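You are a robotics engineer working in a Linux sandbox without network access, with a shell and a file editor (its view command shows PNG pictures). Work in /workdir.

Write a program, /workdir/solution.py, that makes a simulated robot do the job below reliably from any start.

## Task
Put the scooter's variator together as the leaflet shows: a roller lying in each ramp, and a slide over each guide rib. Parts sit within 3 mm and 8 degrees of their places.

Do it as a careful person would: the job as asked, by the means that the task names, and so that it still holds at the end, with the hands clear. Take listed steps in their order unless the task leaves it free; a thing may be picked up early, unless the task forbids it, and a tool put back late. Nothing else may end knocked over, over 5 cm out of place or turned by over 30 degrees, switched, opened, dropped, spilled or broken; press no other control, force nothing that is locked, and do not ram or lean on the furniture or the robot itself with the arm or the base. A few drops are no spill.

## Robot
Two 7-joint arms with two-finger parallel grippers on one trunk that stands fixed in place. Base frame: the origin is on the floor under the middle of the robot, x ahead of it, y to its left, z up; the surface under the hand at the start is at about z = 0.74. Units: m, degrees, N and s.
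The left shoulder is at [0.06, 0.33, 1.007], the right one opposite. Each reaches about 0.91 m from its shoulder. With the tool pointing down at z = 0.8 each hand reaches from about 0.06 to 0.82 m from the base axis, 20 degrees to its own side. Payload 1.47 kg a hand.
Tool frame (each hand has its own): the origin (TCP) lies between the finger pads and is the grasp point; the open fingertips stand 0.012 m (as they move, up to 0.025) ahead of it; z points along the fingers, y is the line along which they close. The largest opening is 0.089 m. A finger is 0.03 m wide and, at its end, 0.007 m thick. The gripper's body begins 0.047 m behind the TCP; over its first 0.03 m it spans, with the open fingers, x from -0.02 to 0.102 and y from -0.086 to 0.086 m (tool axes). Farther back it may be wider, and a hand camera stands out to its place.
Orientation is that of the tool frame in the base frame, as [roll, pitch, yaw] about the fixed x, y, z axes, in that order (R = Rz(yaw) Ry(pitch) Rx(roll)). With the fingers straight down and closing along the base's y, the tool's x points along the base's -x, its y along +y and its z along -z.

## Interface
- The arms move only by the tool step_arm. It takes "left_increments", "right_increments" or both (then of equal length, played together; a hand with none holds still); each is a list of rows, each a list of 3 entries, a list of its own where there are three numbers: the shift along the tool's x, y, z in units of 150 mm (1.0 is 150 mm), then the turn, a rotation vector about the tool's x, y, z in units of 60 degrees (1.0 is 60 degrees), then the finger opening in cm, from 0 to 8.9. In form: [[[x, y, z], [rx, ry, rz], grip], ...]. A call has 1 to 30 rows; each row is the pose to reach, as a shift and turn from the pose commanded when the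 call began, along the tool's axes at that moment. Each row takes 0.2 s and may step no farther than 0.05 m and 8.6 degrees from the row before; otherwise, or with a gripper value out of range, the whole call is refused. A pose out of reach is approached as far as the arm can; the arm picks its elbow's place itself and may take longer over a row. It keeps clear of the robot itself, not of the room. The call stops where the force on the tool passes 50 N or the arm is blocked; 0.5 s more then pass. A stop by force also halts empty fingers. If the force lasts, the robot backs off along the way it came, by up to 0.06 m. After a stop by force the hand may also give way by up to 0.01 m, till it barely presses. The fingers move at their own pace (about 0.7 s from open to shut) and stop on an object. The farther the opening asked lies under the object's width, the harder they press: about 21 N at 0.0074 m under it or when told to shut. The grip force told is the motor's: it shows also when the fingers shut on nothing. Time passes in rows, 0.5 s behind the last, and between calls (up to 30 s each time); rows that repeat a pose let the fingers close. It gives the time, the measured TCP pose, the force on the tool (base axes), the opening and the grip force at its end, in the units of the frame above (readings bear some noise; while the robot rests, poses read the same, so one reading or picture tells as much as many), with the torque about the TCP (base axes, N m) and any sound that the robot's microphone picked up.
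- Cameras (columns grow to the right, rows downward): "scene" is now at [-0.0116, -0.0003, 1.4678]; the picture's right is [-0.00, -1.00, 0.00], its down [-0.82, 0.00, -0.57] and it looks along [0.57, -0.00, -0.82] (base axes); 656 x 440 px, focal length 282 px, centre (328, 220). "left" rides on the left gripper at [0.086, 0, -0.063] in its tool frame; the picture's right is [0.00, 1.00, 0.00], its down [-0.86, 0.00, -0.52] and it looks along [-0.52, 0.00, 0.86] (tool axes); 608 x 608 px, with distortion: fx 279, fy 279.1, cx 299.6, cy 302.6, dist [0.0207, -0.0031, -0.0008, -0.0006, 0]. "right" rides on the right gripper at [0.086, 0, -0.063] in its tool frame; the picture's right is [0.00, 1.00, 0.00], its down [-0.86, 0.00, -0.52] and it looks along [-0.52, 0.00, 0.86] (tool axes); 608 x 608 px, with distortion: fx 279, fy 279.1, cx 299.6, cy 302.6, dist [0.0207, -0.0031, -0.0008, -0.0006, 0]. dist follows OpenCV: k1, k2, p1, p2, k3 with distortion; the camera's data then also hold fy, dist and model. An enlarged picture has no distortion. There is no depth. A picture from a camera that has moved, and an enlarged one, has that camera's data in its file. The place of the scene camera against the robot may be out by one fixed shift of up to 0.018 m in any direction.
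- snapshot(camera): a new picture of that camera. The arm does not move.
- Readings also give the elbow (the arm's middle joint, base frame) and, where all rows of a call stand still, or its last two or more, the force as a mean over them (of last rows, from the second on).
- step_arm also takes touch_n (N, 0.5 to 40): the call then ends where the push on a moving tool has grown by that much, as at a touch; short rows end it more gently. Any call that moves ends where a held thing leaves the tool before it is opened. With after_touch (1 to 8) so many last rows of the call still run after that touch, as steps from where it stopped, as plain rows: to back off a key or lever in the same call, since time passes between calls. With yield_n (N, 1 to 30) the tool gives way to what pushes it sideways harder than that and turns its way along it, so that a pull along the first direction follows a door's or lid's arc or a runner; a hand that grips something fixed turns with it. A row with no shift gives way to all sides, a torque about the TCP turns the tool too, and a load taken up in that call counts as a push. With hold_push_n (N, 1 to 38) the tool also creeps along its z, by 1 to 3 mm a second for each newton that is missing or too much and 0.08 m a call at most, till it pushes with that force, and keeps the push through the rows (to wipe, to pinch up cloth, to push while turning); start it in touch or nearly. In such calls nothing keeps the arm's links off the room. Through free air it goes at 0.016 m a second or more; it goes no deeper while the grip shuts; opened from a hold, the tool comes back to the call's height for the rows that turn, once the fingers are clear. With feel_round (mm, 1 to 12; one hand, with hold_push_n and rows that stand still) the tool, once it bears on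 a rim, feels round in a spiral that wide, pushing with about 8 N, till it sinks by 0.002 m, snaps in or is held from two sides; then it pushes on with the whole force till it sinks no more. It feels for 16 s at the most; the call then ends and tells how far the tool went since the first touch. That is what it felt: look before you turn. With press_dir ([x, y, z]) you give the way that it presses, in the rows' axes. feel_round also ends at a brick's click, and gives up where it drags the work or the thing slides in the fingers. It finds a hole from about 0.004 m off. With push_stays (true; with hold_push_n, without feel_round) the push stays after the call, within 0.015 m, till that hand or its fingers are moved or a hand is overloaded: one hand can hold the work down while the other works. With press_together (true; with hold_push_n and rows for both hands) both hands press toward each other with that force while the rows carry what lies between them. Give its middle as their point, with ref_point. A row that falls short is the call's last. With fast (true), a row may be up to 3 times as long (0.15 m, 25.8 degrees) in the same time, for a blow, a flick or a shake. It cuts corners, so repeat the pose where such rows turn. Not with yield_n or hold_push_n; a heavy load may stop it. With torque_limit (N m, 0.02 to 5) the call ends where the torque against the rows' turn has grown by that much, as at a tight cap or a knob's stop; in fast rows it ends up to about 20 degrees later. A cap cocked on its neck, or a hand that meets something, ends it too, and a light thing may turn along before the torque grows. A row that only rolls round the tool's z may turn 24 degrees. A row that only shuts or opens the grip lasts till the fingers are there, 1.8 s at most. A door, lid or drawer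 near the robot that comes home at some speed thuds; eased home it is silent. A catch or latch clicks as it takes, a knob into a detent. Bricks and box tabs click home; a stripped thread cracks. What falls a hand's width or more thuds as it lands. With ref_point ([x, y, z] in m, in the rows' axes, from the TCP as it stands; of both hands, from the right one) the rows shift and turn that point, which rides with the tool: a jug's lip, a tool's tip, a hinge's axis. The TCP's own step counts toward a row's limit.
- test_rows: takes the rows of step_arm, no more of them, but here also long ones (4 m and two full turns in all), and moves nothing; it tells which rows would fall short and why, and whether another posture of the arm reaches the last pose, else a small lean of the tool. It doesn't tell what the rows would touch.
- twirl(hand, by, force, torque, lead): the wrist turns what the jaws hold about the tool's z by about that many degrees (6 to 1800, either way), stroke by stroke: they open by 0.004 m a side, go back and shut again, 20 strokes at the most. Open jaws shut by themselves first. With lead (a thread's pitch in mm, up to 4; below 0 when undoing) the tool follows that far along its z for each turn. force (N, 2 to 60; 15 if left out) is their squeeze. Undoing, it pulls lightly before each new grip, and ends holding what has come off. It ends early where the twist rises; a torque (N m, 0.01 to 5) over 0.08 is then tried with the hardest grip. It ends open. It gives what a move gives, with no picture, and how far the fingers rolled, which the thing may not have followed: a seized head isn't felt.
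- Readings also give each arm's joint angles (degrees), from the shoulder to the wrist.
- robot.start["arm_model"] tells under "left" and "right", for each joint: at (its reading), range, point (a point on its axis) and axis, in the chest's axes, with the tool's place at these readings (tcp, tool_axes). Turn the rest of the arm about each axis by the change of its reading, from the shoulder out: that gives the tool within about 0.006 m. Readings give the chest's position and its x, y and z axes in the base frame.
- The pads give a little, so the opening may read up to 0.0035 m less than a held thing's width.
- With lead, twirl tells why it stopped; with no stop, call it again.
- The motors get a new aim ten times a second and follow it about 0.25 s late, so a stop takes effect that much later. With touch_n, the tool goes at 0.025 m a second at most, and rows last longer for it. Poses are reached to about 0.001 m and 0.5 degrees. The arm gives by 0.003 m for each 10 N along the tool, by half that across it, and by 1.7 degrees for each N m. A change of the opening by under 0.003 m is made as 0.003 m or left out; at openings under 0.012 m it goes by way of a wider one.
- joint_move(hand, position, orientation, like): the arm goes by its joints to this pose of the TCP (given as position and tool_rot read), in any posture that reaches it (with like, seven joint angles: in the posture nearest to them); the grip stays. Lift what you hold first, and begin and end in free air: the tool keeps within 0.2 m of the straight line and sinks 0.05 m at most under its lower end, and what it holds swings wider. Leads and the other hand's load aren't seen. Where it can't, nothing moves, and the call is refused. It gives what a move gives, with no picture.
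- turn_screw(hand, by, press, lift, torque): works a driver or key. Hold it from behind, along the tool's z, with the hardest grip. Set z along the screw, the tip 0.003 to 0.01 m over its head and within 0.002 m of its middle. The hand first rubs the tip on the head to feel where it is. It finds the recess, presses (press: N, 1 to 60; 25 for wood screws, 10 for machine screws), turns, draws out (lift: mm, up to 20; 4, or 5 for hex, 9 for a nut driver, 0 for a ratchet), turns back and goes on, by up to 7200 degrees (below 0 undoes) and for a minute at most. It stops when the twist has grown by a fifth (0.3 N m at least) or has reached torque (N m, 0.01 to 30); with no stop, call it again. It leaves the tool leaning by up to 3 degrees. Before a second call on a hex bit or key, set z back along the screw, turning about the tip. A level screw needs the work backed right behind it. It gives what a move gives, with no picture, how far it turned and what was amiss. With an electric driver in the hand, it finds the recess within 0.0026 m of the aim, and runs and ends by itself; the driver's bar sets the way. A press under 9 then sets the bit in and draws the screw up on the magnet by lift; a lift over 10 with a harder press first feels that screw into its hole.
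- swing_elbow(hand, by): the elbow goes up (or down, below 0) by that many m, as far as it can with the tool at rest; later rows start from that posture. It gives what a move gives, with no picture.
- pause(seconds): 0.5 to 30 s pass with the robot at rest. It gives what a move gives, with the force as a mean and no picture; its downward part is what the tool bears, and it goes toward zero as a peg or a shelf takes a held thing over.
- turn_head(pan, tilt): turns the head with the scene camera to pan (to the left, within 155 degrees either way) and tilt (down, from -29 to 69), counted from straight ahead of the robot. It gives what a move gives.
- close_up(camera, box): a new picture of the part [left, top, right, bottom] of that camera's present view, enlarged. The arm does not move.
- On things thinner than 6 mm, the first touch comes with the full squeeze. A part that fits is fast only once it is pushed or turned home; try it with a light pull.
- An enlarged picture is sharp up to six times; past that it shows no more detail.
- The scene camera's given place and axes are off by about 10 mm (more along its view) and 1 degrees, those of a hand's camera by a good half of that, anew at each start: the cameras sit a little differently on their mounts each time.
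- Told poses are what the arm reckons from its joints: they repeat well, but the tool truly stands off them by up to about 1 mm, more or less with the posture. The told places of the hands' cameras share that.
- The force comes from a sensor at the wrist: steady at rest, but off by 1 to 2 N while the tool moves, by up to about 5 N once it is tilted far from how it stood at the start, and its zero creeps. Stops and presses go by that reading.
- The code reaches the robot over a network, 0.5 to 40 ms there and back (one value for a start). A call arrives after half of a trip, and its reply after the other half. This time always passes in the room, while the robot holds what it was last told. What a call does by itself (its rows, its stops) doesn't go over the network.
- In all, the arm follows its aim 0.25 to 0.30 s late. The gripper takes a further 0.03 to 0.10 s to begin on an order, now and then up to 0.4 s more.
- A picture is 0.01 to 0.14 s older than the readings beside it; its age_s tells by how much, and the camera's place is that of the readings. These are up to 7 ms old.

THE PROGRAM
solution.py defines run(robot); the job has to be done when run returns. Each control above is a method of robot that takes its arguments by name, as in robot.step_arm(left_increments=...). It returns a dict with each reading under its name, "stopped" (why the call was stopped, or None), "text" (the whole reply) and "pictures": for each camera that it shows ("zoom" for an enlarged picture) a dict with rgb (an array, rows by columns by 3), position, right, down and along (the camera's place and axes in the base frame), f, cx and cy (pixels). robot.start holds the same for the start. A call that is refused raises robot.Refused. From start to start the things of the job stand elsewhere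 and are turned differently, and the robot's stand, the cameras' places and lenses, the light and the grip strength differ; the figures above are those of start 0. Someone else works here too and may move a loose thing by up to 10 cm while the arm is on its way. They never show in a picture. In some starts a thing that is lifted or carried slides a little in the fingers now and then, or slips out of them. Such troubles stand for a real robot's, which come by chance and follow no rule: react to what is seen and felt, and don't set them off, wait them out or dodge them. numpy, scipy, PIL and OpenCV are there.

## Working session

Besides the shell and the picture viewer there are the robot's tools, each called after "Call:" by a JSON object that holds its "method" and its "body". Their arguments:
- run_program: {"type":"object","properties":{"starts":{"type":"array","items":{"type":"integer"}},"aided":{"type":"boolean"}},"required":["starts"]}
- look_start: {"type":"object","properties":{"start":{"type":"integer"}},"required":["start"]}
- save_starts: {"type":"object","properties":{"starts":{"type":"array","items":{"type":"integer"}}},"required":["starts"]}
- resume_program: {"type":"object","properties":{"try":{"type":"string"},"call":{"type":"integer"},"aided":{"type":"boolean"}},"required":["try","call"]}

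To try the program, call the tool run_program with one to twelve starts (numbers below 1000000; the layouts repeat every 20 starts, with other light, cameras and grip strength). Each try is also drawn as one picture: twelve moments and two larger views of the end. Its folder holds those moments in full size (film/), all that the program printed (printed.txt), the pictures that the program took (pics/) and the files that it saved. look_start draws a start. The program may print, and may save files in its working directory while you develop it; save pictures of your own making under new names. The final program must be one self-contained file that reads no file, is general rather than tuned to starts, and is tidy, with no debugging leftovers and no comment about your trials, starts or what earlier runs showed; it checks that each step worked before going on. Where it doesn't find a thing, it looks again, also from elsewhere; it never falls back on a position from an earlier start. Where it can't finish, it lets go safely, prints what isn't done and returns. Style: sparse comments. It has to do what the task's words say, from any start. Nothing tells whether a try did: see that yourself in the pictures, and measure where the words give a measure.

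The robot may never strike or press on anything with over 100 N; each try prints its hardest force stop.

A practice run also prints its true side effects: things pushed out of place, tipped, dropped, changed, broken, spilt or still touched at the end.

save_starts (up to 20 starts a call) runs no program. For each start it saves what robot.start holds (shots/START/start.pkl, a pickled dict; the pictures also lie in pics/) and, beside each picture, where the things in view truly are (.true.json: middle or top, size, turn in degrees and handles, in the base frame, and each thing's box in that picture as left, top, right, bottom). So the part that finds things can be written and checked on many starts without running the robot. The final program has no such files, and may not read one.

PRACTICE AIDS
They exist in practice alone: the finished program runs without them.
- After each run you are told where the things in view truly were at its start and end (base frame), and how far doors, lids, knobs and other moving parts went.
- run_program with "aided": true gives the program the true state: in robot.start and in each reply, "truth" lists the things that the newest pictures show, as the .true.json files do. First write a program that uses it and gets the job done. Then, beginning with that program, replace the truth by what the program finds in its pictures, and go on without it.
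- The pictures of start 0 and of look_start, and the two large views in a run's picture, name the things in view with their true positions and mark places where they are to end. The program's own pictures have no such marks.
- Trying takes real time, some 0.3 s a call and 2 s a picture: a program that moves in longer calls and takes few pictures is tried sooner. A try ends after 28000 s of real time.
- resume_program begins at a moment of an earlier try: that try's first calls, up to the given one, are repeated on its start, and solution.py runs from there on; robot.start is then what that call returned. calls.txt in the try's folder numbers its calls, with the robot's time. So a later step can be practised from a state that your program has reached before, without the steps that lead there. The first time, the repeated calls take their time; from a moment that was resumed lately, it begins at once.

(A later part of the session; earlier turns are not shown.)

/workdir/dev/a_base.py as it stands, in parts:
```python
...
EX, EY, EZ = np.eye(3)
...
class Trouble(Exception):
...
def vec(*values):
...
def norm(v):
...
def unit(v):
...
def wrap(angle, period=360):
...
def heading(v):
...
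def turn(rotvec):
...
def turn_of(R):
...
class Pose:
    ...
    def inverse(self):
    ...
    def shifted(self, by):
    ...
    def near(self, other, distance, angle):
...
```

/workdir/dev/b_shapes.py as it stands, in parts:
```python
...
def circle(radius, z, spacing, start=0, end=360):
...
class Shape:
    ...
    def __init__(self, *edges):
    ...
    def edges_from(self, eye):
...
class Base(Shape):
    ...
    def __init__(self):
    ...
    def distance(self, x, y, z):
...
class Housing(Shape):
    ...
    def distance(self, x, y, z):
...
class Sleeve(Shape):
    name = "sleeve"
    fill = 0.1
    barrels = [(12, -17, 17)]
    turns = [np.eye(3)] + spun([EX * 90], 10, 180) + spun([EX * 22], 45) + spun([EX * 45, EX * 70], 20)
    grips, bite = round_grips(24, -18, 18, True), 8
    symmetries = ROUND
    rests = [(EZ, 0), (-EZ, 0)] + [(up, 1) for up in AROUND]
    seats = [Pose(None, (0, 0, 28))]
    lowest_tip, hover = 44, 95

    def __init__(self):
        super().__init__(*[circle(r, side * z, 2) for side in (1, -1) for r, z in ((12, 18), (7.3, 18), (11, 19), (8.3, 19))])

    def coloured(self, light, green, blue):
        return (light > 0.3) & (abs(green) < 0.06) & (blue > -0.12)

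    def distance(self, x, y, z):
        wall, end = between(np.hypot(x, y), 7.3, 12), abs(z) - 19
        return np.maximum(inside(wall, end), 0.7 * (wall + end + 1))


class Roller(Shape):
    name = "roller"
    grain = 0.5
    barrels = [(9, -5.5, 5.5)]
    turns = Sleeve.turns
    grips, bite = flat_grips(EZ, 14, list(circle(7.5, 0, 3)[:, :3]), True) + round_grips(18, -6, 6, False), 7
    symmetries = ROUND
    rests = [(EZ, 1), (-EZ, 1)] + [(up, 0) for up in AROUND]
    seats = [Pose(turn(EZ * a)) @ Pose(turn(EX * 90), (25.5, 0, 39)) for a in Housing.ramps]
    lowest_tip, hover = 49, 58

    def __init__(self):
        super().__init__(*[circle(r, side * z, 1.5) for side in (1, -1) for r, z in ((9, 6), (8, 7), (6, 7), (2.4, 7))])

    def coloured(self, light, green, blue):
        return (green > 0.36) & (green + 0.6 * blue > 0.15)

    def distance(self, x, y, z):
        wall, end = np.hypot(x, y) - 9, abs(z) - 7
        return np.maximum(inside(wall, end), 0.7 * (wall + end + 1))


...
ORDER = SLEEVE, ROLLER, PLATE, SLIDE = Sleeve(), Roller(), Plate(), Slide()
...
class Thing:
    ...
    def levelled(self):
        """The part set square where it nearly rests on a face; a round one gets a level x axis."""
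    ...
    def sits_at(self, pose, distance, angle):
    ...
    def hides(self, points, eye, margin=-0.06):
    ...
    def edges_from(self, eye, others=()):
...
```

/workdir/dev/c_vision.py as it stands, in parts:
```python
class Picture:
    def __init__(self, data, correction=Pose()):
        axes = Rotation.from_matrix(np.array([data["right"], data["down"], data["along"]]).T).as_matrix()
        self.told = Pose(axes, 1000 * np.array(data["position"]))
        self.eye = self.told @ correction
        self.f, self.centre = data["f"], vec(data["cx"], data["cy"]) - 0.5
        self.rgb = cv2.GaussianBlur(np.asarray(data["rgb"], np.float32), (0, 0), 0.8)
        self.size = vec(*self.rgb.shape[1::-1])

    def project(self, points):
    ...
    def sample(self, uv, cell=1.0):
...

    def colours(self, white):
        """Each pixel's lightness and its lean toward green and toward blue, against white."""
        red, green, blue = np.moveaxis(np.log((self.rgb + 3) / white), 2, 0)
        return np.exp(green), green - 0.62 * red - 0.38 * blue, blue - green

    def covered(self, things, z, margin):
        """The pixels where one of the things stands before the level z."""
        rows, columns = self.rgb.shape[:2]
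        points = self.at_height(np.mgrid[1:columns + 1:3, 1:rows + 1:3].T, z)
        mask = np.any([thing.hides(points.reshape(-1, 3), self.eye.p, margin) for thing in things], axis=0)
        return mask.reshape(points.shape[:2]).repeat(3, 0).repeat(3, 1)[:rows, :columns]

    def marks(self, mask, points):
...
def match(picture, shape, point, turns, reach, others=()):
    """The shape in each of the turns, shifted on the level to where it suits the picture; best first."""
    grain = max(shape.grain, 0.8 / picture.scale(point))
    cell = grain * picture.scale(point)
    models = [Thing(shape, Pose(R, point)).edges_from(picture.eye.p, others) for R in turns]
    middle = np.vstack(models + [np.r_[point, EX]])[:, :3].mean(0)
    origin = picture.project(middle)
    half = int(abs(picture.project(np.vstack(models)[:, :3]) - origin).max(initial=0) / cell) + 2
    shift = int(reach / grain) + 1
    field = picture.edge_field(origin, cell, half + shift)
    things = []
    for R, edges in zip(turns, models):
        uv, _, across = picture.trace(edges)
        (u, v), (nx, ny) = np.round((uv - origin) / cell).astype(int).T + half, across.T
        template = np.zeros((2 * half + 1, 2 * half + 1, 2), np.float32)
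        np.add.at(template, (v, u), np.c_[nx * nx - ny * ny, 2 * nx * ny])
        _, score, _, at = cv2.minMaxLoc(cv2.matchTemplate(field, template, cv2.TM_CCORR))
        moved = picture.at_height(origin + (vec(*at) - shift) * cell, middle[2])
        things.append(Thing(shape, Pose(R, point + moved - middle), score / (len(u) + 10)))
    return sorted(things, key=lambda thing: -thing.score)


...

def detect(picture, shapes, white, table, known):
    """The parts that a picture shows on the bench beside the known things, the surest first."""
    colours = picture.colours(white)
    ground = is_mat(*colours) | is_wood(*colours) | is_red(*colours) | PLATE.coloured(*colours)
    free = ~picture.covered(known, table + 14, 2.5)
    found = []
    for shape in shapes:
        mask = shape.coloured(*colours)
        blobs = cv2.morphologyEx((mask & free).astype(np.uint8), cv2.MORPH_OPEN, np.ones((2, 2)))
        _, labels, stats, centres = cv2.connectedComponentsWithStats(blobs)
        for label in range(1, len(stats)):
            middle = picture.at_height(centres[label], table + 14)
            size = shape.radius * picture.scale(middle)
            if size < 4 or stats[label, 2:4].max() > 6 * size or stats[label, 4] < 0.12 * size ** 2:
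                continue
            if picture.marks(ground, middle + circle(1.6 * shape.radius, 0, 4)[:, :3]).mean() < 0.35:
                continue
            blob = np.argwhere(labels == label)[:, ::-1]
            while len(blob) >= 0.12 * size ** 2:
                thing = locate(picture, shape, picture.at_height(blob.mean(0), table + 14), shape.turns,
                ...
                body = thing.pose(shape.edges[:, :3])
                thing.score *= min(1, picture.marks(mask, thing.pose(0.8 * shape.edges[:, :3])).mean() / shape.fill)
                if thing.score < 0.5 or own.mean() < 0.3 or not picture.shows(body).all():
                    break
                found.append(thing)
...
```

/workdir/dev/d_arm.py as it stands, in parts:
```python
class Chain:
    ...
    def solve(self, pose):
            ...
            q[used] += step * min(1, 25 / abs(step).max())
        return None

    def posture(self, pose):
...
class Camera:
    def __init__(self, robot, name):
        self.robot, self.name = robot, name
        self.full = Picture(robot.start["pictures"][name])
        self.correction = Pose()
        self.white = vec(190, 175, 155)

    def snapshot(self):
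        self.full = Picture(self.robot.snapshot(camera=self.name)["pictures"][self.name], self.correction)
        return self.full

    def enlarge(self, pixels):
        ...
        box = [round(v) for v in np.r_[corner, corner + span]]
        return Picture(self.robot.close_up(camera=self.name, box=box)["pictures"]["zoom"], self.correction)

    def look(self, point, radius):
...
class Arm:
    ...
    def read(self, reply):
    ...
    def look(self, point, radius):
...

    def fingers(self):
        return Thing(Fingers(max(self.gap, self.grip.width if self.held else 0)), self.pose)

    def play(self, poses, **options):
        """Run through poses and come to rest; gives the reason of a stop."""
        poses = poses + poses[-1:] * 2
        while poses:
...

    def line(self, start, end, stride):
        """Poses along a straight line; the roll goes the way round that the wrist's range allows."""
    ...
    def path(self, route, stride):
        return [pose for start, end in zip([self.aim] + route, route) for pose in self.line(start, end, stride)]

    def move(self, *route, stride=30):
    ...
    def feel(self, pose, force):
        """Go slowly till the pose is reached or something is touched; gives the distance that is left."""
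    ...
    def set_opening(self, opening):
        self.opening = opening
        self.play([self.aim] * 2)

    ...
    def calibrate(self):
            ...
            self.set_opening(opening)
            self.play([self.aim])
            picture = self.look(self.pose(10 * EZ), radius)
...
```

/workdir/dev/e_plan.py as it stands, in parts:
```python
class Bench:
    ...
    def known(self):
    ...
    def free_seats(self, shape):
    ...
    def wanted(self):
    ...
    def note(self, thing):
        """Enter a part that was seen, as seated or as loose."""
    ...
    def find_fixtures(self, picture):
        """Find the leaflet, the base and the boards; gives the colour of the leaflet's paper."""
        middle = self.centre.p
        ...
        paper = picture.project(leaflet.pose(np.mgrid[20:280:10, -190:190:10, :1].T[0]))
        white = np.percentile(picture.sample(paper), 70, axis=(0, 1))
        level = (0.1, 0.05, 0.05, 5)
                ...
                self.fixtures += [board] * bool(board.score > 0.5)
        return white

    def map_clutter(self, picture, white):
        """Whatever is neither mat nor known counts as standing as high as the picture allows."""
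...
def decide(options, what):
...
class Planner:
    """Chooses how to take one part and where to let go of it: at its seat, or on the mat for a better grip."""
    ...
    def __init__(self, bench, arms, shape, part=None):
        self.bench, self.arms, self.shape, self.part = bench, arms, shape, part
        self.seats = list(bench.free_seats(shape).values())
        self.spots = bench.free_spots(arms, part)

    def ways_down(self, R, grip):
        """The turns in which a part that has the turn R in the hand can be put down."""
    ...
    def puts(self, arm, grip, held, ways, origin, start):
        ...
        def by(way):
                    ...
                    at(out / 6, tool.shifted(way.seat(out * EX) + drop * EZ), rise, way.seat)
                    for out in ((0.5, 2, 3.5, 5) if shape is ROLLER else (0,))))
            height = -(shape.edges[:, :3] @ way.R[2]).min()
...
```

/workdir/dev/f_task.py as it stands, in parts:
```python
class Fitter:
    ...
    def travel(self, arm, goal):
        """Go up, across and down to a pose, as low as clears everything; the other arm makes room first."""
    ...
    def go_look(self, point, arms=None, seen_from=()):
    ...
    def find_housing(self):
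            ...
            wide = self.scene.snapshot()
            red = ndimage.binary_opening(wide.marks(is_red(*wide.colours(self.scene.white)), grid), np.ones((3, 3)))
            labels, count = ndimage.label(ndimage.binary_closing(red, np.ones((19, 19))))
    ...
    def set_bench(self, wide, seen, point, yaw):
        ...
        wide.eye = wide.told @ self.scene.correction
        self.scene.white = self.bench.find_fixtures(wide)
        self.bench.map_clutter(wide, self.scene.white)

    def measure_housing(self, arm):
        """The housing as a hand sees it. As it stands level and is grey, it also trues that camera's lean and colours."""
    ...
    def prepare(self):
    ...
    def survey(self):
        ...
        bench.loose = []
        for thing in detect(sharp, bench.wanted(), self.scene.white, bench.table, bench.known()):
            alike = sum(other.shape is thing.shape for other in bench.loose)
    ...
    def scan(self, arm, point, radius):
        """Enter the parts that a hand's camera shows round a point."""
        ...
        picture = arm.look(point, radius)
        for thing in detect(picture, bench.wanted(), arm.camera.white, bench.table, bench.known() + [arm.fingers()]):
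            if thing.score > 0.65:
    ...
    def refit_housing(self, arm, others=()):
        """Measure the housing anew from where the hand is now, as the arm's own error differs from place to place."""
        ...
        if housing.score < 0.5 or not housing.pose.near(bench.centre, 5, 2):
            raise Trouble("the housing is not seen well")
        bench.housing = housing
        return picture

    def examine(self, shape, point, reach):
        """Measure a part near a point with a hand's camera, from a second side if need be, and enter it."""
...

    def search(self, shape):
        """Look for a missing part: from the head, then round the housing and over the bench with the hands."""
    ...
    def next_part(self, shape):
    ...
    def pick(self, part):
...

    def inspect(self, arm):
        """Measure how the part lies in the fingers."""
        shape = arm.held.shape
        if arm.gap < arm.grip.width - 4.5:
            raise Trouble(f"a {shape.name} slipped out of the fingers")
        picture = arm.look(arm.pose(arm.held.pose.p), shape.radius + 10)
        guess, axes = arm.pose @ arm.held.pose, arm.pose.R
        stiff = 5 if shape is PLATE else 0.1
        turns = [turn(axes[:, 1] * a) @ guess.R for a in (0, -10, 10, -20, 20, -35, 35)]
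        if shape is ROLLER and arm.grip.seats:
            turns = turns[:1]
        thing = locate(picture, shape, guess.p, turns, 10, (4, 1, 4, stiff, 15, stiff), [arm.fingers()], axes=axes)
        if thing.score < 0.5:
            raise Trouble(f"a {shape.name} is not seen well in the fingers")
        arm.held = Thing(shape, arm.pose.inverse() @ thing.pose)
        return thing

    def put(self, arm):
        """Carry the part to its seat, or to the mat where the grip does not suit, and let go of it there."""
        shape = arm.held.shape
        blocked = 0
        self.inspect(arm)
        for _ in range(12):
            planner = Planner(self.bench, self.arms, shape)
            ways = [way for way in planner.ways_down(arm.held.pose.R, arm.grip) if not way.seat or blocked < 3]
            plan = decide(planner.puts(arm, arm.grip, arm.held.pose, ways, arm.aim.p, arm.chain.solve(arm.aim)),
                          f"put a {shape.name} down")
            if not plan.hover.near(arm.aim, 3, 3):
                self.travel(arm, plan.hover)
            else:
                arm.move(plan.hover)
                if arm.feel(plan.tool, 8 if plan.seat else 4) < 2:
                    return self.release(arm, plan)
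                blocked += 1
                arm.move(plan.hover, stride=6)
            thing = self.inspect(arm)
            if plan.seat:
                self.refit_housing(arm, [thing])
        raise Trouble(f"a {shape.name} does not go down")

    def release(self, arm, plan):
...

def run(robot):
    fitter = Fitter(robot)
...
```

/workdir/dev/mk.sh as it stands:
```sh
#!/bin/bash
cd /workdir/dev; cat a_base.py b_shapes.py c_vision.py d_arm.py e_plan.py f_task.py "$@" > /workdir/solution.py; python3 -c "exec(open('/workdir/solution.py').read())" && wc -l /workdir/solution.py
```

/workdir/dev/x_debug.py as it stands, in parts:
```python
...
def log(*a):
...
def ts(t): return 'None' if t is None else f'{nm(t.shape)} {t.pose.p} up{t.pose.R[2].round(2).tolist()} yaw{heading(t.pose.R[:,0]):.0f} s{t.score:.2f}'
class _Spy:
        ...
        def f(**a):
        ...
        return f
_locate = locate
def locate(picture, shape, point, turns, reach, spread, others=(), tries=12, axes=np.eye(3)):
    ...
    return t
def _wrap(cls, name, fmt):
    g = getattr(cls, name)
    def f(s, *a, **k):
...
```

View /tmp/m.png

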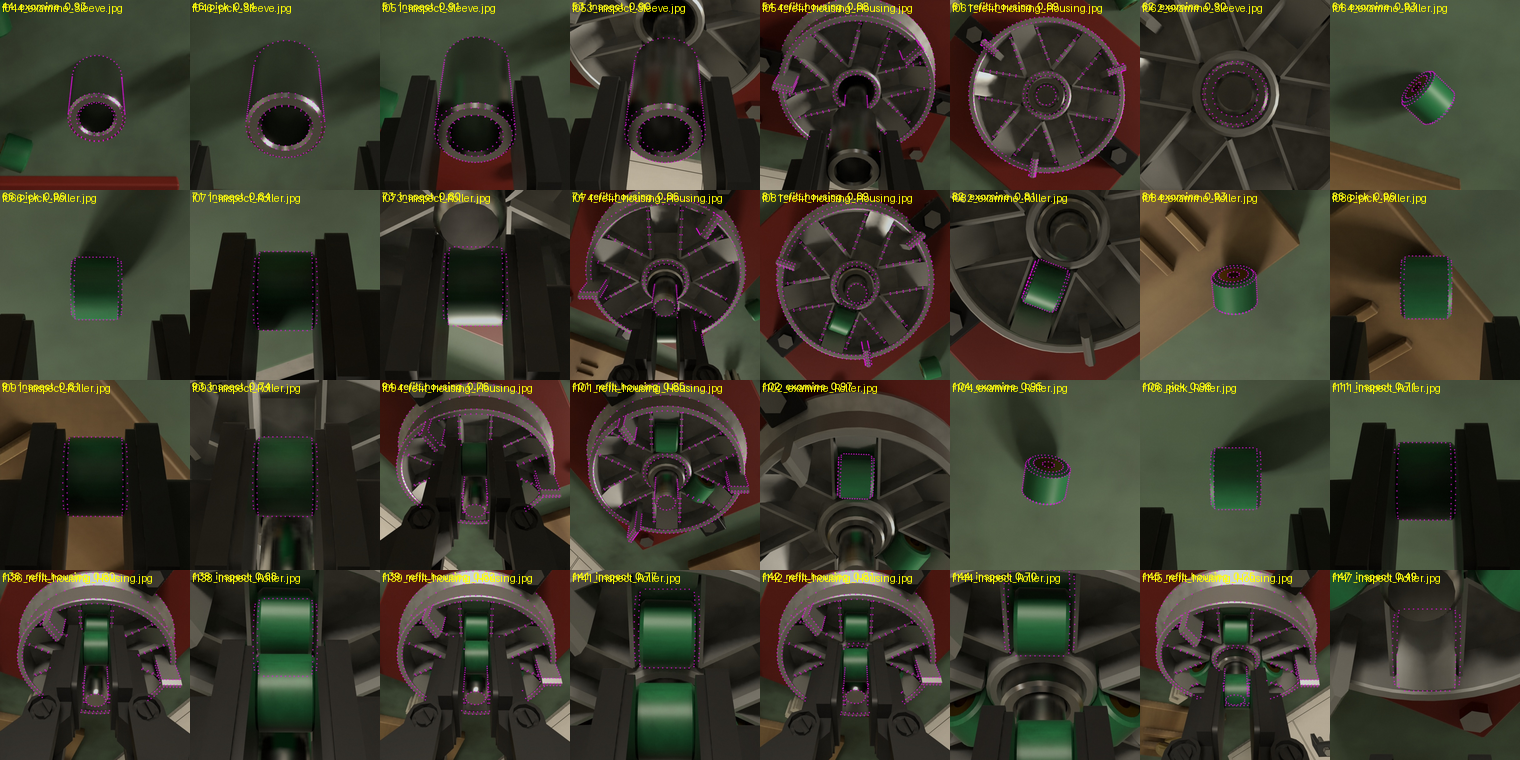

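```bash
cd /workdir/dev && python3 - <<'E'
s=open('b_shapes.py').read()
s=s.replace("(0, 0, 28))]","(0, 0, 29.2))]").replace("(25.5, 0, 39))","(26, 0, 39.2))").replace("lowest_tip, hover = 44, 95","lowest_tip, hover = 44, 97").replace("lowest_tip, hover = 49, 58","lowest_tip, hover = 49.5, 60")
open('b_shapes.py','w').write(s)

s=open('c_vision.py').read()
s=s.replace('''    things = []
    for R, edges in zip(turns, models):''','''    far = 0.08 * (np.mgrid[-shift:shift + 1, -shift:shift + 1] ** 2).sum(0) / shift ** 2
    things = []
    for R, edges in zip(turns, models):''')
s=s.replace("cv2.minMaxLoc(cv2.matchTemplate(field, template, cv2.TM_CCORR))","cv2.minMaxLoc(cv2.matchTemplate(field, template, cv2.TM_CCORR) / (len(u) + 10) - far)").replace("point + moved - middle), score / (len(u) + 10)))","point + moved - middle), score))")
a=s.index("    def colours(");b=s.index("    def covered(")
s=s[:a]+'''    def colours(self, points=None):
        """Lightness and the lean toward green and toward blue, of each pixel or of the given points."""
        rgb = self.rgb if points is None else self.sample(self.project(points)[None]).clip(0)
        red, green, blue = np.moveaxis(np.log((rgb + 3) / self.white), 2, 0)
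        return np.exp(green), green - 0.62 * red - 0.38 * blue, blue - green

    def colour_agreement(self, thing, others):
        points = thing.pose(0.8 * thing.shape.edges[:, :3])
        front = points + 0.5 * thing.shape.radius * unit(self.eye.p - points)
        hidden = np.any([other.hides(front, self.eye.p) for other in others], axis=0)
        right = thing.shape.coloured(*self.colours(points))[0] & ~hidden
        return min(1, right.sum() / (1 + (~hidden).sum()) / thing.shape.fill)

'''+s[b:]
s=s.replace("def __init__(self, data, correction=Pose()):","def __init__(self, data, correction, white):").replace("        self.eye = self.told @ correction\n","        self.eye, self.white = self.told @ correction, white\n")
s=s.replace("def detect(picture, shapes, white, table, known):","def detect(picture, shapes, table, known):").replace("picture.colours(white)","picture.colours()")
s=s.replace('''        mask = shape.coloured(*colours)
        blobs = cv2.morphologyEx((mask & free)''','''        blobs = cv2.morphologyEx((shape.coloured(*colours) & free)''')
s=s.replace("thing.score *= min(1, picture.marks(mask, thing.pose(0.8 * shape.edges[:, :3])).mean() / shape.fill)","thing.score *= picture.colour_agreement(thing, known)")
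open('c_vision.py','w').write(s)

s=open('d_arm.py').read()
s=s.replace('''        self.full = Picture(robot.start["pictures"][name])
        self.correction = Pose()
        self.white = vec(190, 175, 155)

    def snapshot(self):
        self.full = Picture(self.robot.snapshot(camera=self.name)["pictures"][self.name], self.correction)
''','''        self.correction, self.white = Pose(), vec(190, 175, 155)
        self.full = self.picture(robot.start, name)

    def picture(self, reply, key):
        return Picture(reply["pictures"][key], self.correction, self.white)

    def snapshot(self):
        self.full = self.picture(self.robot.snapshot(camera=self.name), self.name)
''').replace('''Picture(self.robot.close_up(camera=self.name, box=box)["pictures"]["zoom"], self.correction)''','''self.picture(self.robot.close_up(camera=self.name, box=box), "zoom")''')
s=s.replace("for pose in self.line(start, end, stride)]","for pose in self.line(start, end, stride) + [end]]").replace("poses = poses + poses[-1:] * 2","poses = poses + poses[-1:]").replace("self.play([self.aim] * 2)","self.play([self.aim] * 3)").replace("self.play([self.aim])","self.play([self.aim] * 2)")
open('d_arm.py','w').write(s)

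s=open('e_plan.py').read()
s=s.replace('''the base and the boards; gives the colour of the leaflet's paper."""''','''the base and the boards. The leaflet's paper sets the picture's white."""''')
s=s.replace("        white = np.percentile","        picture.white = np.percentile").replace("        return white\n","").replace("picture.colours(white)","picture.colours()").replace("def map_clutter(self, picture, white)","def map_clutter(self, picture)")
s=s.replace('''        self.seats = list(bench.free_seats(shape).values())
''','''        body = np.vstack([0.8 * shape.edges[:, :3], shape.edges[:, :3]])
        self.seats = [seat for seat in bench.free_seats(shape).values()
                      if all(other.distance(seat(body) + z * EZ).min() > 0
                             for other in bench.loose if other is not part for z in (0, 10))]
''').replace("((0.5, 2, 3.5, 5) if","((0, 1.5, 3, 4.5) if")
open('e_plan.py','w').write(s)

s=open('f_task.py').read()
s=s.replace("wide.colours(self.scene.white)","wide.colours()").replace('''        self.scene.white = self.bench.find_fixtures(wide)
        self.bench.map_clutter(wide, self.scene.white)
''','''        self.bench.find_fixtures(wide)
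        self.bench.map_clutter(wide)
        self.scene.white = wide.white
''').replace("bench.wanted(), self.scene.white, ","bench.wanted(), ").replace("bench.wanted(), arm.camera.white, ","bench.wanted(), ").replace("map_clutter(wide, self.scene.white)","map_clutter(wide)")
a=s.index("    def examine(");b=s.index("    def search(")
s=s[:a]+'''    def confirm(self, arm, picture, shape, k):
        """Whether a picture shows a part home in its seat; the bench is told."""
        bench = self.bench
        bench.seated.pop((shape, k), None)
        seat, others = bench.housing.pose @ shape.seats[k], bench.known() + [arm.fingers()]
        fits = [refine([(picture, shape)], Pose(turn(EZ * a) @ seat.R, seat.p), 1.2, (0.15, 0.15, 0.15, 1, 1, 3), others)
                for a in (0, -3, 3)]
        thing = Thing(shape, *max(fits, key=lambda fit: fit[1]))
        if thing.score * picture.colour_agreement(thing, others) > 0.62 and thing.sits_at(seat, 1.4, 6.5):
            bench.note(thing)
        return (shape, k) in bench.seated

    def examine(self, shape, point, reach):
        """Measure a part near a point with a hand's camera, from a second side if need be; gives it if it is loose."""
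        bench, eyes = self.bench, []
        for _ in range(2):
            arm = self.go_look(point, seen_from=eyes)
            if norm((point - bench.centre.p)[:2]) < 95:
                self.refit_housing(arm)
            picture = arm.look(point, shape.radius + reach + 8)
            for k, seat in bench.free_seats(shape).items():
                if norm(seat.p - point) < 12 and self.confirm(arm, picture, shape, k):
                    return None
            others = bench.known() + [thing for thing in bench.loose if norm(thing.pose.p - point) > 10]
            thing = locate(picture, shape, point, shape.turns, reach, (10, 10, 10, 15, 15, 15), others).levelled()
            if thing.score * picture.colour_agreement(thing, others) > 0.62:
                bench.note(thing)
                return thing if thing in bench.loose else None
            eyes.append(picture.eye.p)
            self.scan(arm, point, 150)
            if sum(other.shape is shape for other in bench.loose) >= len(bench.free_seats(shape)):
                break
        return None

    def check(self, shapes):
        """Look once more at the seated parts of some shapes."""
        bench = self.bench
        arm = self.go_look(bench.centre(45 * EZ))
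        picture = self.refit_housing(arm)
        for shape, k in list(bench.seated):
            if shape in shapes and not (picture and self.confirm(arm, picture, shape, k)):
                bench.seated.pop((shape, k), None)
                self.examine(shape, bench.housing.pose(shape.seats[k].p), 8)

'''+s[b:]
s=s.replace('''            raise Trouble("the housing is not seen well")
''','''            return None
''')
a=s.index("    def inspect(");b=s.index("def run(")
s=s[:a]+'''    def inspect(self, arm):
        """Measure how the part lies in the fingers; gives it, unless it is not seen well."""
        shape = arm.held.shape
        if not arm.holds():
            raise Trouble(f"a {shape.name} slipped out of the fingers")
        picture = arm.look(arm.pose(arm.held.pose.p), shape.radius + 10)
        guess, axes, others = arm.pose @ arm.held.pose, arm.pose.R, [arm.fingers()]
        stiff = 5 if shape is PLATE else 0.1
        spread = (2, 1, 2, stiff, 15, stiff)
        thing = Thing(shape, *refine([(picture, shape)], guess, 2, spread, others, axes))
        if thing.score < 0.72:
            angles = (0,) if shape is ROLLER and arm.grip.seats else (0, -10, 10, -20, 20, -35, 35)
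            slipped = locate(picture, shape, guess.p, [turn(axes[:, 1] * a) @ guess.R for a in angles], 8, spread, others,
                             axes=axes)
            thing = max(thing, slipped, key=lambda fit: fit.score)
        if thing.score < 0.5:
            return None
        arm.held = Thing(shape, arm.pose.inverse() @ thing.pose)
        return thing

    def put(self, arm, chances=3):
        """Carry the part to its seat, or to the mat where the grip does not suit, and let go of it there."""
        shape = arm.held.shape
        sure = self.inspect(arm)
        for _ in range(14):
            planner = Planner(self.bench, self.arms, shape)
            ways = [way for way in planner.ways_down(arm.held.pose.R, arm.grip) if chances > 0 or not way.seat]
            plan = decide(planner.puts(arm, arm.grip, arm.held.pose, ways, arm.aim.p, arm.joints), f"put a {shape.name} down")
            if not plan.hover.near(arm.aim, 3, 3):
                self.travel(arm, plan.hover)
            elif plan.seat and not sure:
                chances -= 1
            else:
                arm.move(plan.hover)
                if arm.feel(plan.tool, 8 if plan.seat else 4) < (2 if plan.seat else 4):
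                    return self.release(arm, plan)
                chances -= 1
                arm.move(plan.hover, stride=6)
                if not plan.seat:
                    self.bench.spots = self.bench.spots[norm((self.bench.spots - plan.tool(arm.held.pose.p))[:, :2]) > 40]
            sure = self.inspect(arm)
            if plan.seat and sure:
                sure = self.refit_housing(arm, [sure])
        raise Trouble(f"a {shape.name} does not go down")

    def release(self, arm, plan):
        shape, point = arm.held.shape, plan.seat.p if plan.seat else arm.aim(arm.held.pose.p)
        arm.set_opening(arm.grip.width + 4)
        arm.held = None
        arm.move(arm.aim.shifted(16 * EZ), stride=5)
        arm.move(arm.aim.shifted(24 * EZ))
        for k, seat in self.bench.free_seats(shape).items():
            if norm(seat.p - point) < 1 and self.confirm(arm, arm.look(point, shape.radius + 10), shape, k):
                return
        self.examine(shape, point, 8)

    def recover(self):
        """After a trouble, set down what is still held, or look for what fell."""
        arm = self.active
        if arm and arm.held:
            arm.set_opening(arm.opening)
            if arm.holds():
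                return self.put(arm, chances=0)
            point = vec(*arm.pose(arm.held.pose.p)[:2], self.bench.table + 10)
            arm.held = None
            self.scan(self.go_look(point), point, 150)

    def fit(self, shape):
        for _ in range(10 + 4 * len(shape.seats)):
            try:
                self.recover()
                if not self.bench.free_seats(shape):
                    if len(shape.seats) > 1:
                        self.check(ORDER[ORDER.index(shape) - 1:])
                    if not self.bench.free_seats(shape):
                        return
                if part := self.next_part(shape):
                    self.pick(part)
                    self.put(self.active)
            except Trouble as trouble:
                print(f"Trying again, as {trouble}.")
        raise Trouble(f"a {shape.name} could not be put in")

    def assemble(self):
        self.prepare()
        for shape in ORDER:
            self.fit(shape)


'''+s[b:]
open('f_task.py','w').write(s)
s=open('d_arm.py').read()
s=s.replace('''    def fingers(self):''','''    def holds(self):
        return self.gap > self.grip.width - 4.5

    def fingers(self):''')
open('d_arm.py','w').write(s)
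s=open('x_debug.py').read()
a=s.index("_locate = locate");b=s.index("def _wrap")
s=s[:a]+'''_locate, _refine = locate, refine
def _show(who, picture, t, others, point, R):
    im = np.clip(picture.rgb[..., ::-1], 0, 255).astype('u1').copy()
    for u, v in np.clip(picture.project(t.edges_from(picture.eye.p, others)[:, :3]), -99, 999): cv2.circle(im, (int(u*16), int(v*16)), 22, (255, 0, 255), -1, cv2.LINE_AA, 4)
    cv2.imwrite(f'f{_N[0]:03d}_{who[:4]}.jpg', im)
    col = f'c{picture.colour_agreement(t, others):.1f}' if t.shape in ORDER else ''
    log('   ', who[:7], ts(t) if who == 'examine' else f's{t.score:.2f}', col, 'd', t.pose.p - point, turn_of(t.pose.R @ R.T) if who != 'examine' else '')
def locate(picture, shape, point, turns, reach, spread, others=(), tries=12, axes=np.eye(3)):
    t = _locate(picture, shape, point, turns, reach, spread, others, tries, axes)
    who = traceback.extract_stack()[-2].name
    if who in ('refit_housing', 'examine', 'pick', 'inspect'): _show(who, picture, t, others, point, turns[0])
    return t
def refine(views, pose, reach, spread, others=(), axes=np.eye(3)):
    o = _refine(views, pose, reach, spread, others, axes)
    st = [f.name for f in traceback.extract_stack()[-3:-1] if f.name[0] != '<']
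    if st[-1] == 'inspect' or st[-1] == 'confirm' and abs(wrap(heading(pose.R[:, 0]) - heading(_F.bench.housing.pose.R[:, 0]), 30)) < 1:
        _show(st[-1], views[0][0], Thing(views[0][1], *o), others, pose.p, pose.R)
    return o
'''+s[b:]
open('x_debug.py','w').write(s)
E
./mk.sh x_debug.py
```

```text
1547 /workdir/solution.py
```

Call:
{"method": "run_program", "body": {"starts": [1]}}

```text
start 1: the program ran to its end; ended at 684 s after 250 calls; force stops 0; side effects: none; picture: runs/009_start1/film.png
truly, at the start (base frame, m): green roller middle [0.39, -0.037, 0.749], turned 157.0 degrees; green roller middle [0.411, 0.327, 0.749], turned 2.0 degrees; green roller middle [0.614, 0.205, 0.749], turned 19.0 degrees; green roller middle [0.342, 0.121, 0.758], turned 54.0 degrees; green roller middle [0.318, -0.042, 0.749], turned 100.0 degrees; green roller middle [0.297, 0.209, 0.749], turned 153.0 degrees; steel sleeve middle [0.351, 0.006, 0.759], turned -140.0 degrees; ramp plate middle [0.539, -0.265, 0.764], turned 163.0 degrees; white slide middle [0.275, -0.228, 0.748], turned -15.0 degrees; white slide middle [0.341, 0.057, 0.748], turned -52.0 degrees; white slide middle [0.479, -0.142, 0.748], turned 166.0 degrees; slide board middle [0.447, -0.272, 0.748], turned -79.0 degrees; roller board middle [0.437, 0.165, 0.746], turned -90.0 degrees; orange plug middle [0.479, -0.418, 0.746], turned -90.0 degrees; orange lead middle [0.369, -0.442, 0.742]; orange plug middle [0.479, -0.466, 0.746], turned -90.0 degrees
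truly, at the end (base frame, m): green roller middle [0.513, -0.035, 0.779], turned 178.0 degrees; green roller middle [0.462, -0.035, 0.779], turned 0.0 degrees; green roller middle [0.5, -0.057, 0.779], turned 29.0 degrees; green roller middle [0.5, -0.013, 0.779], turned 60.0 degrees; green roller middle [0.474, -0.057, 0.779], turned 60.0 degrees; green roller middle [0.474, -0.013, 0.779], turned 120.0 degrees; steel sleeve middle [0.487, -0.035, 0.769], turned -138.0 degrees; ramp plate middle [0.487, -0.035, 0.795], turned 150.0 degrees; white slide middle [0.487, -0.075, 0.794], turned -90.0 degrees; white slide middle [0.341, 0.057, 0.748], turned -52.0 degrees; white slide middle [0.479, -0.142, 0.748], turned 166.0 degrees; slide board middle [0.447, -0.272, 0.748], turned -79.0 degrees; leaflet middle [0.708, -0.076, 0.873], turned -90.0 degrees; orange plug middle [0.479, -0.418, 0.746], turned -90.0 degrees; dust cover middle [0.487, 0.705, 0.867], turned -90.0 degrees; perished brown damper middle [0.367, 0.505, 0.753], turned -20.0 degrees
Trying again, as found no way to take a slide.
Trying again, as found no way to take a slide.
Trying again, as found no way to take a slide.
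Trying again, as found no way to take a slide.
Trying again, as found no way to take a slide.
Trying again, as found no way to take a slide.
Trying again, as found no way to take a slide.
Trying again, as found no way to take a slide.
Trying again, as found no way to take a slide.
Trying again, as found no way to take a slide.
Trying again, as found no way to take a slide.
Trying again, as found no way to take a slide.
Trying again, as found no way to take a slide.
Trying again, as found no way to take a slide.
Trying again, as found no way to take a slide.
Trying again, as found no way to take a slide.
Trying again, as found no way to take a slide.
Trying again, as found no way to take a slide.
Trying again, as found no way to take a slide.
Trying again, as found no way to take a slide.
Trying again, as found no way to take a slide.
Not done: a slide could not be put in.
calls 250 cpu 300 seated 9
```

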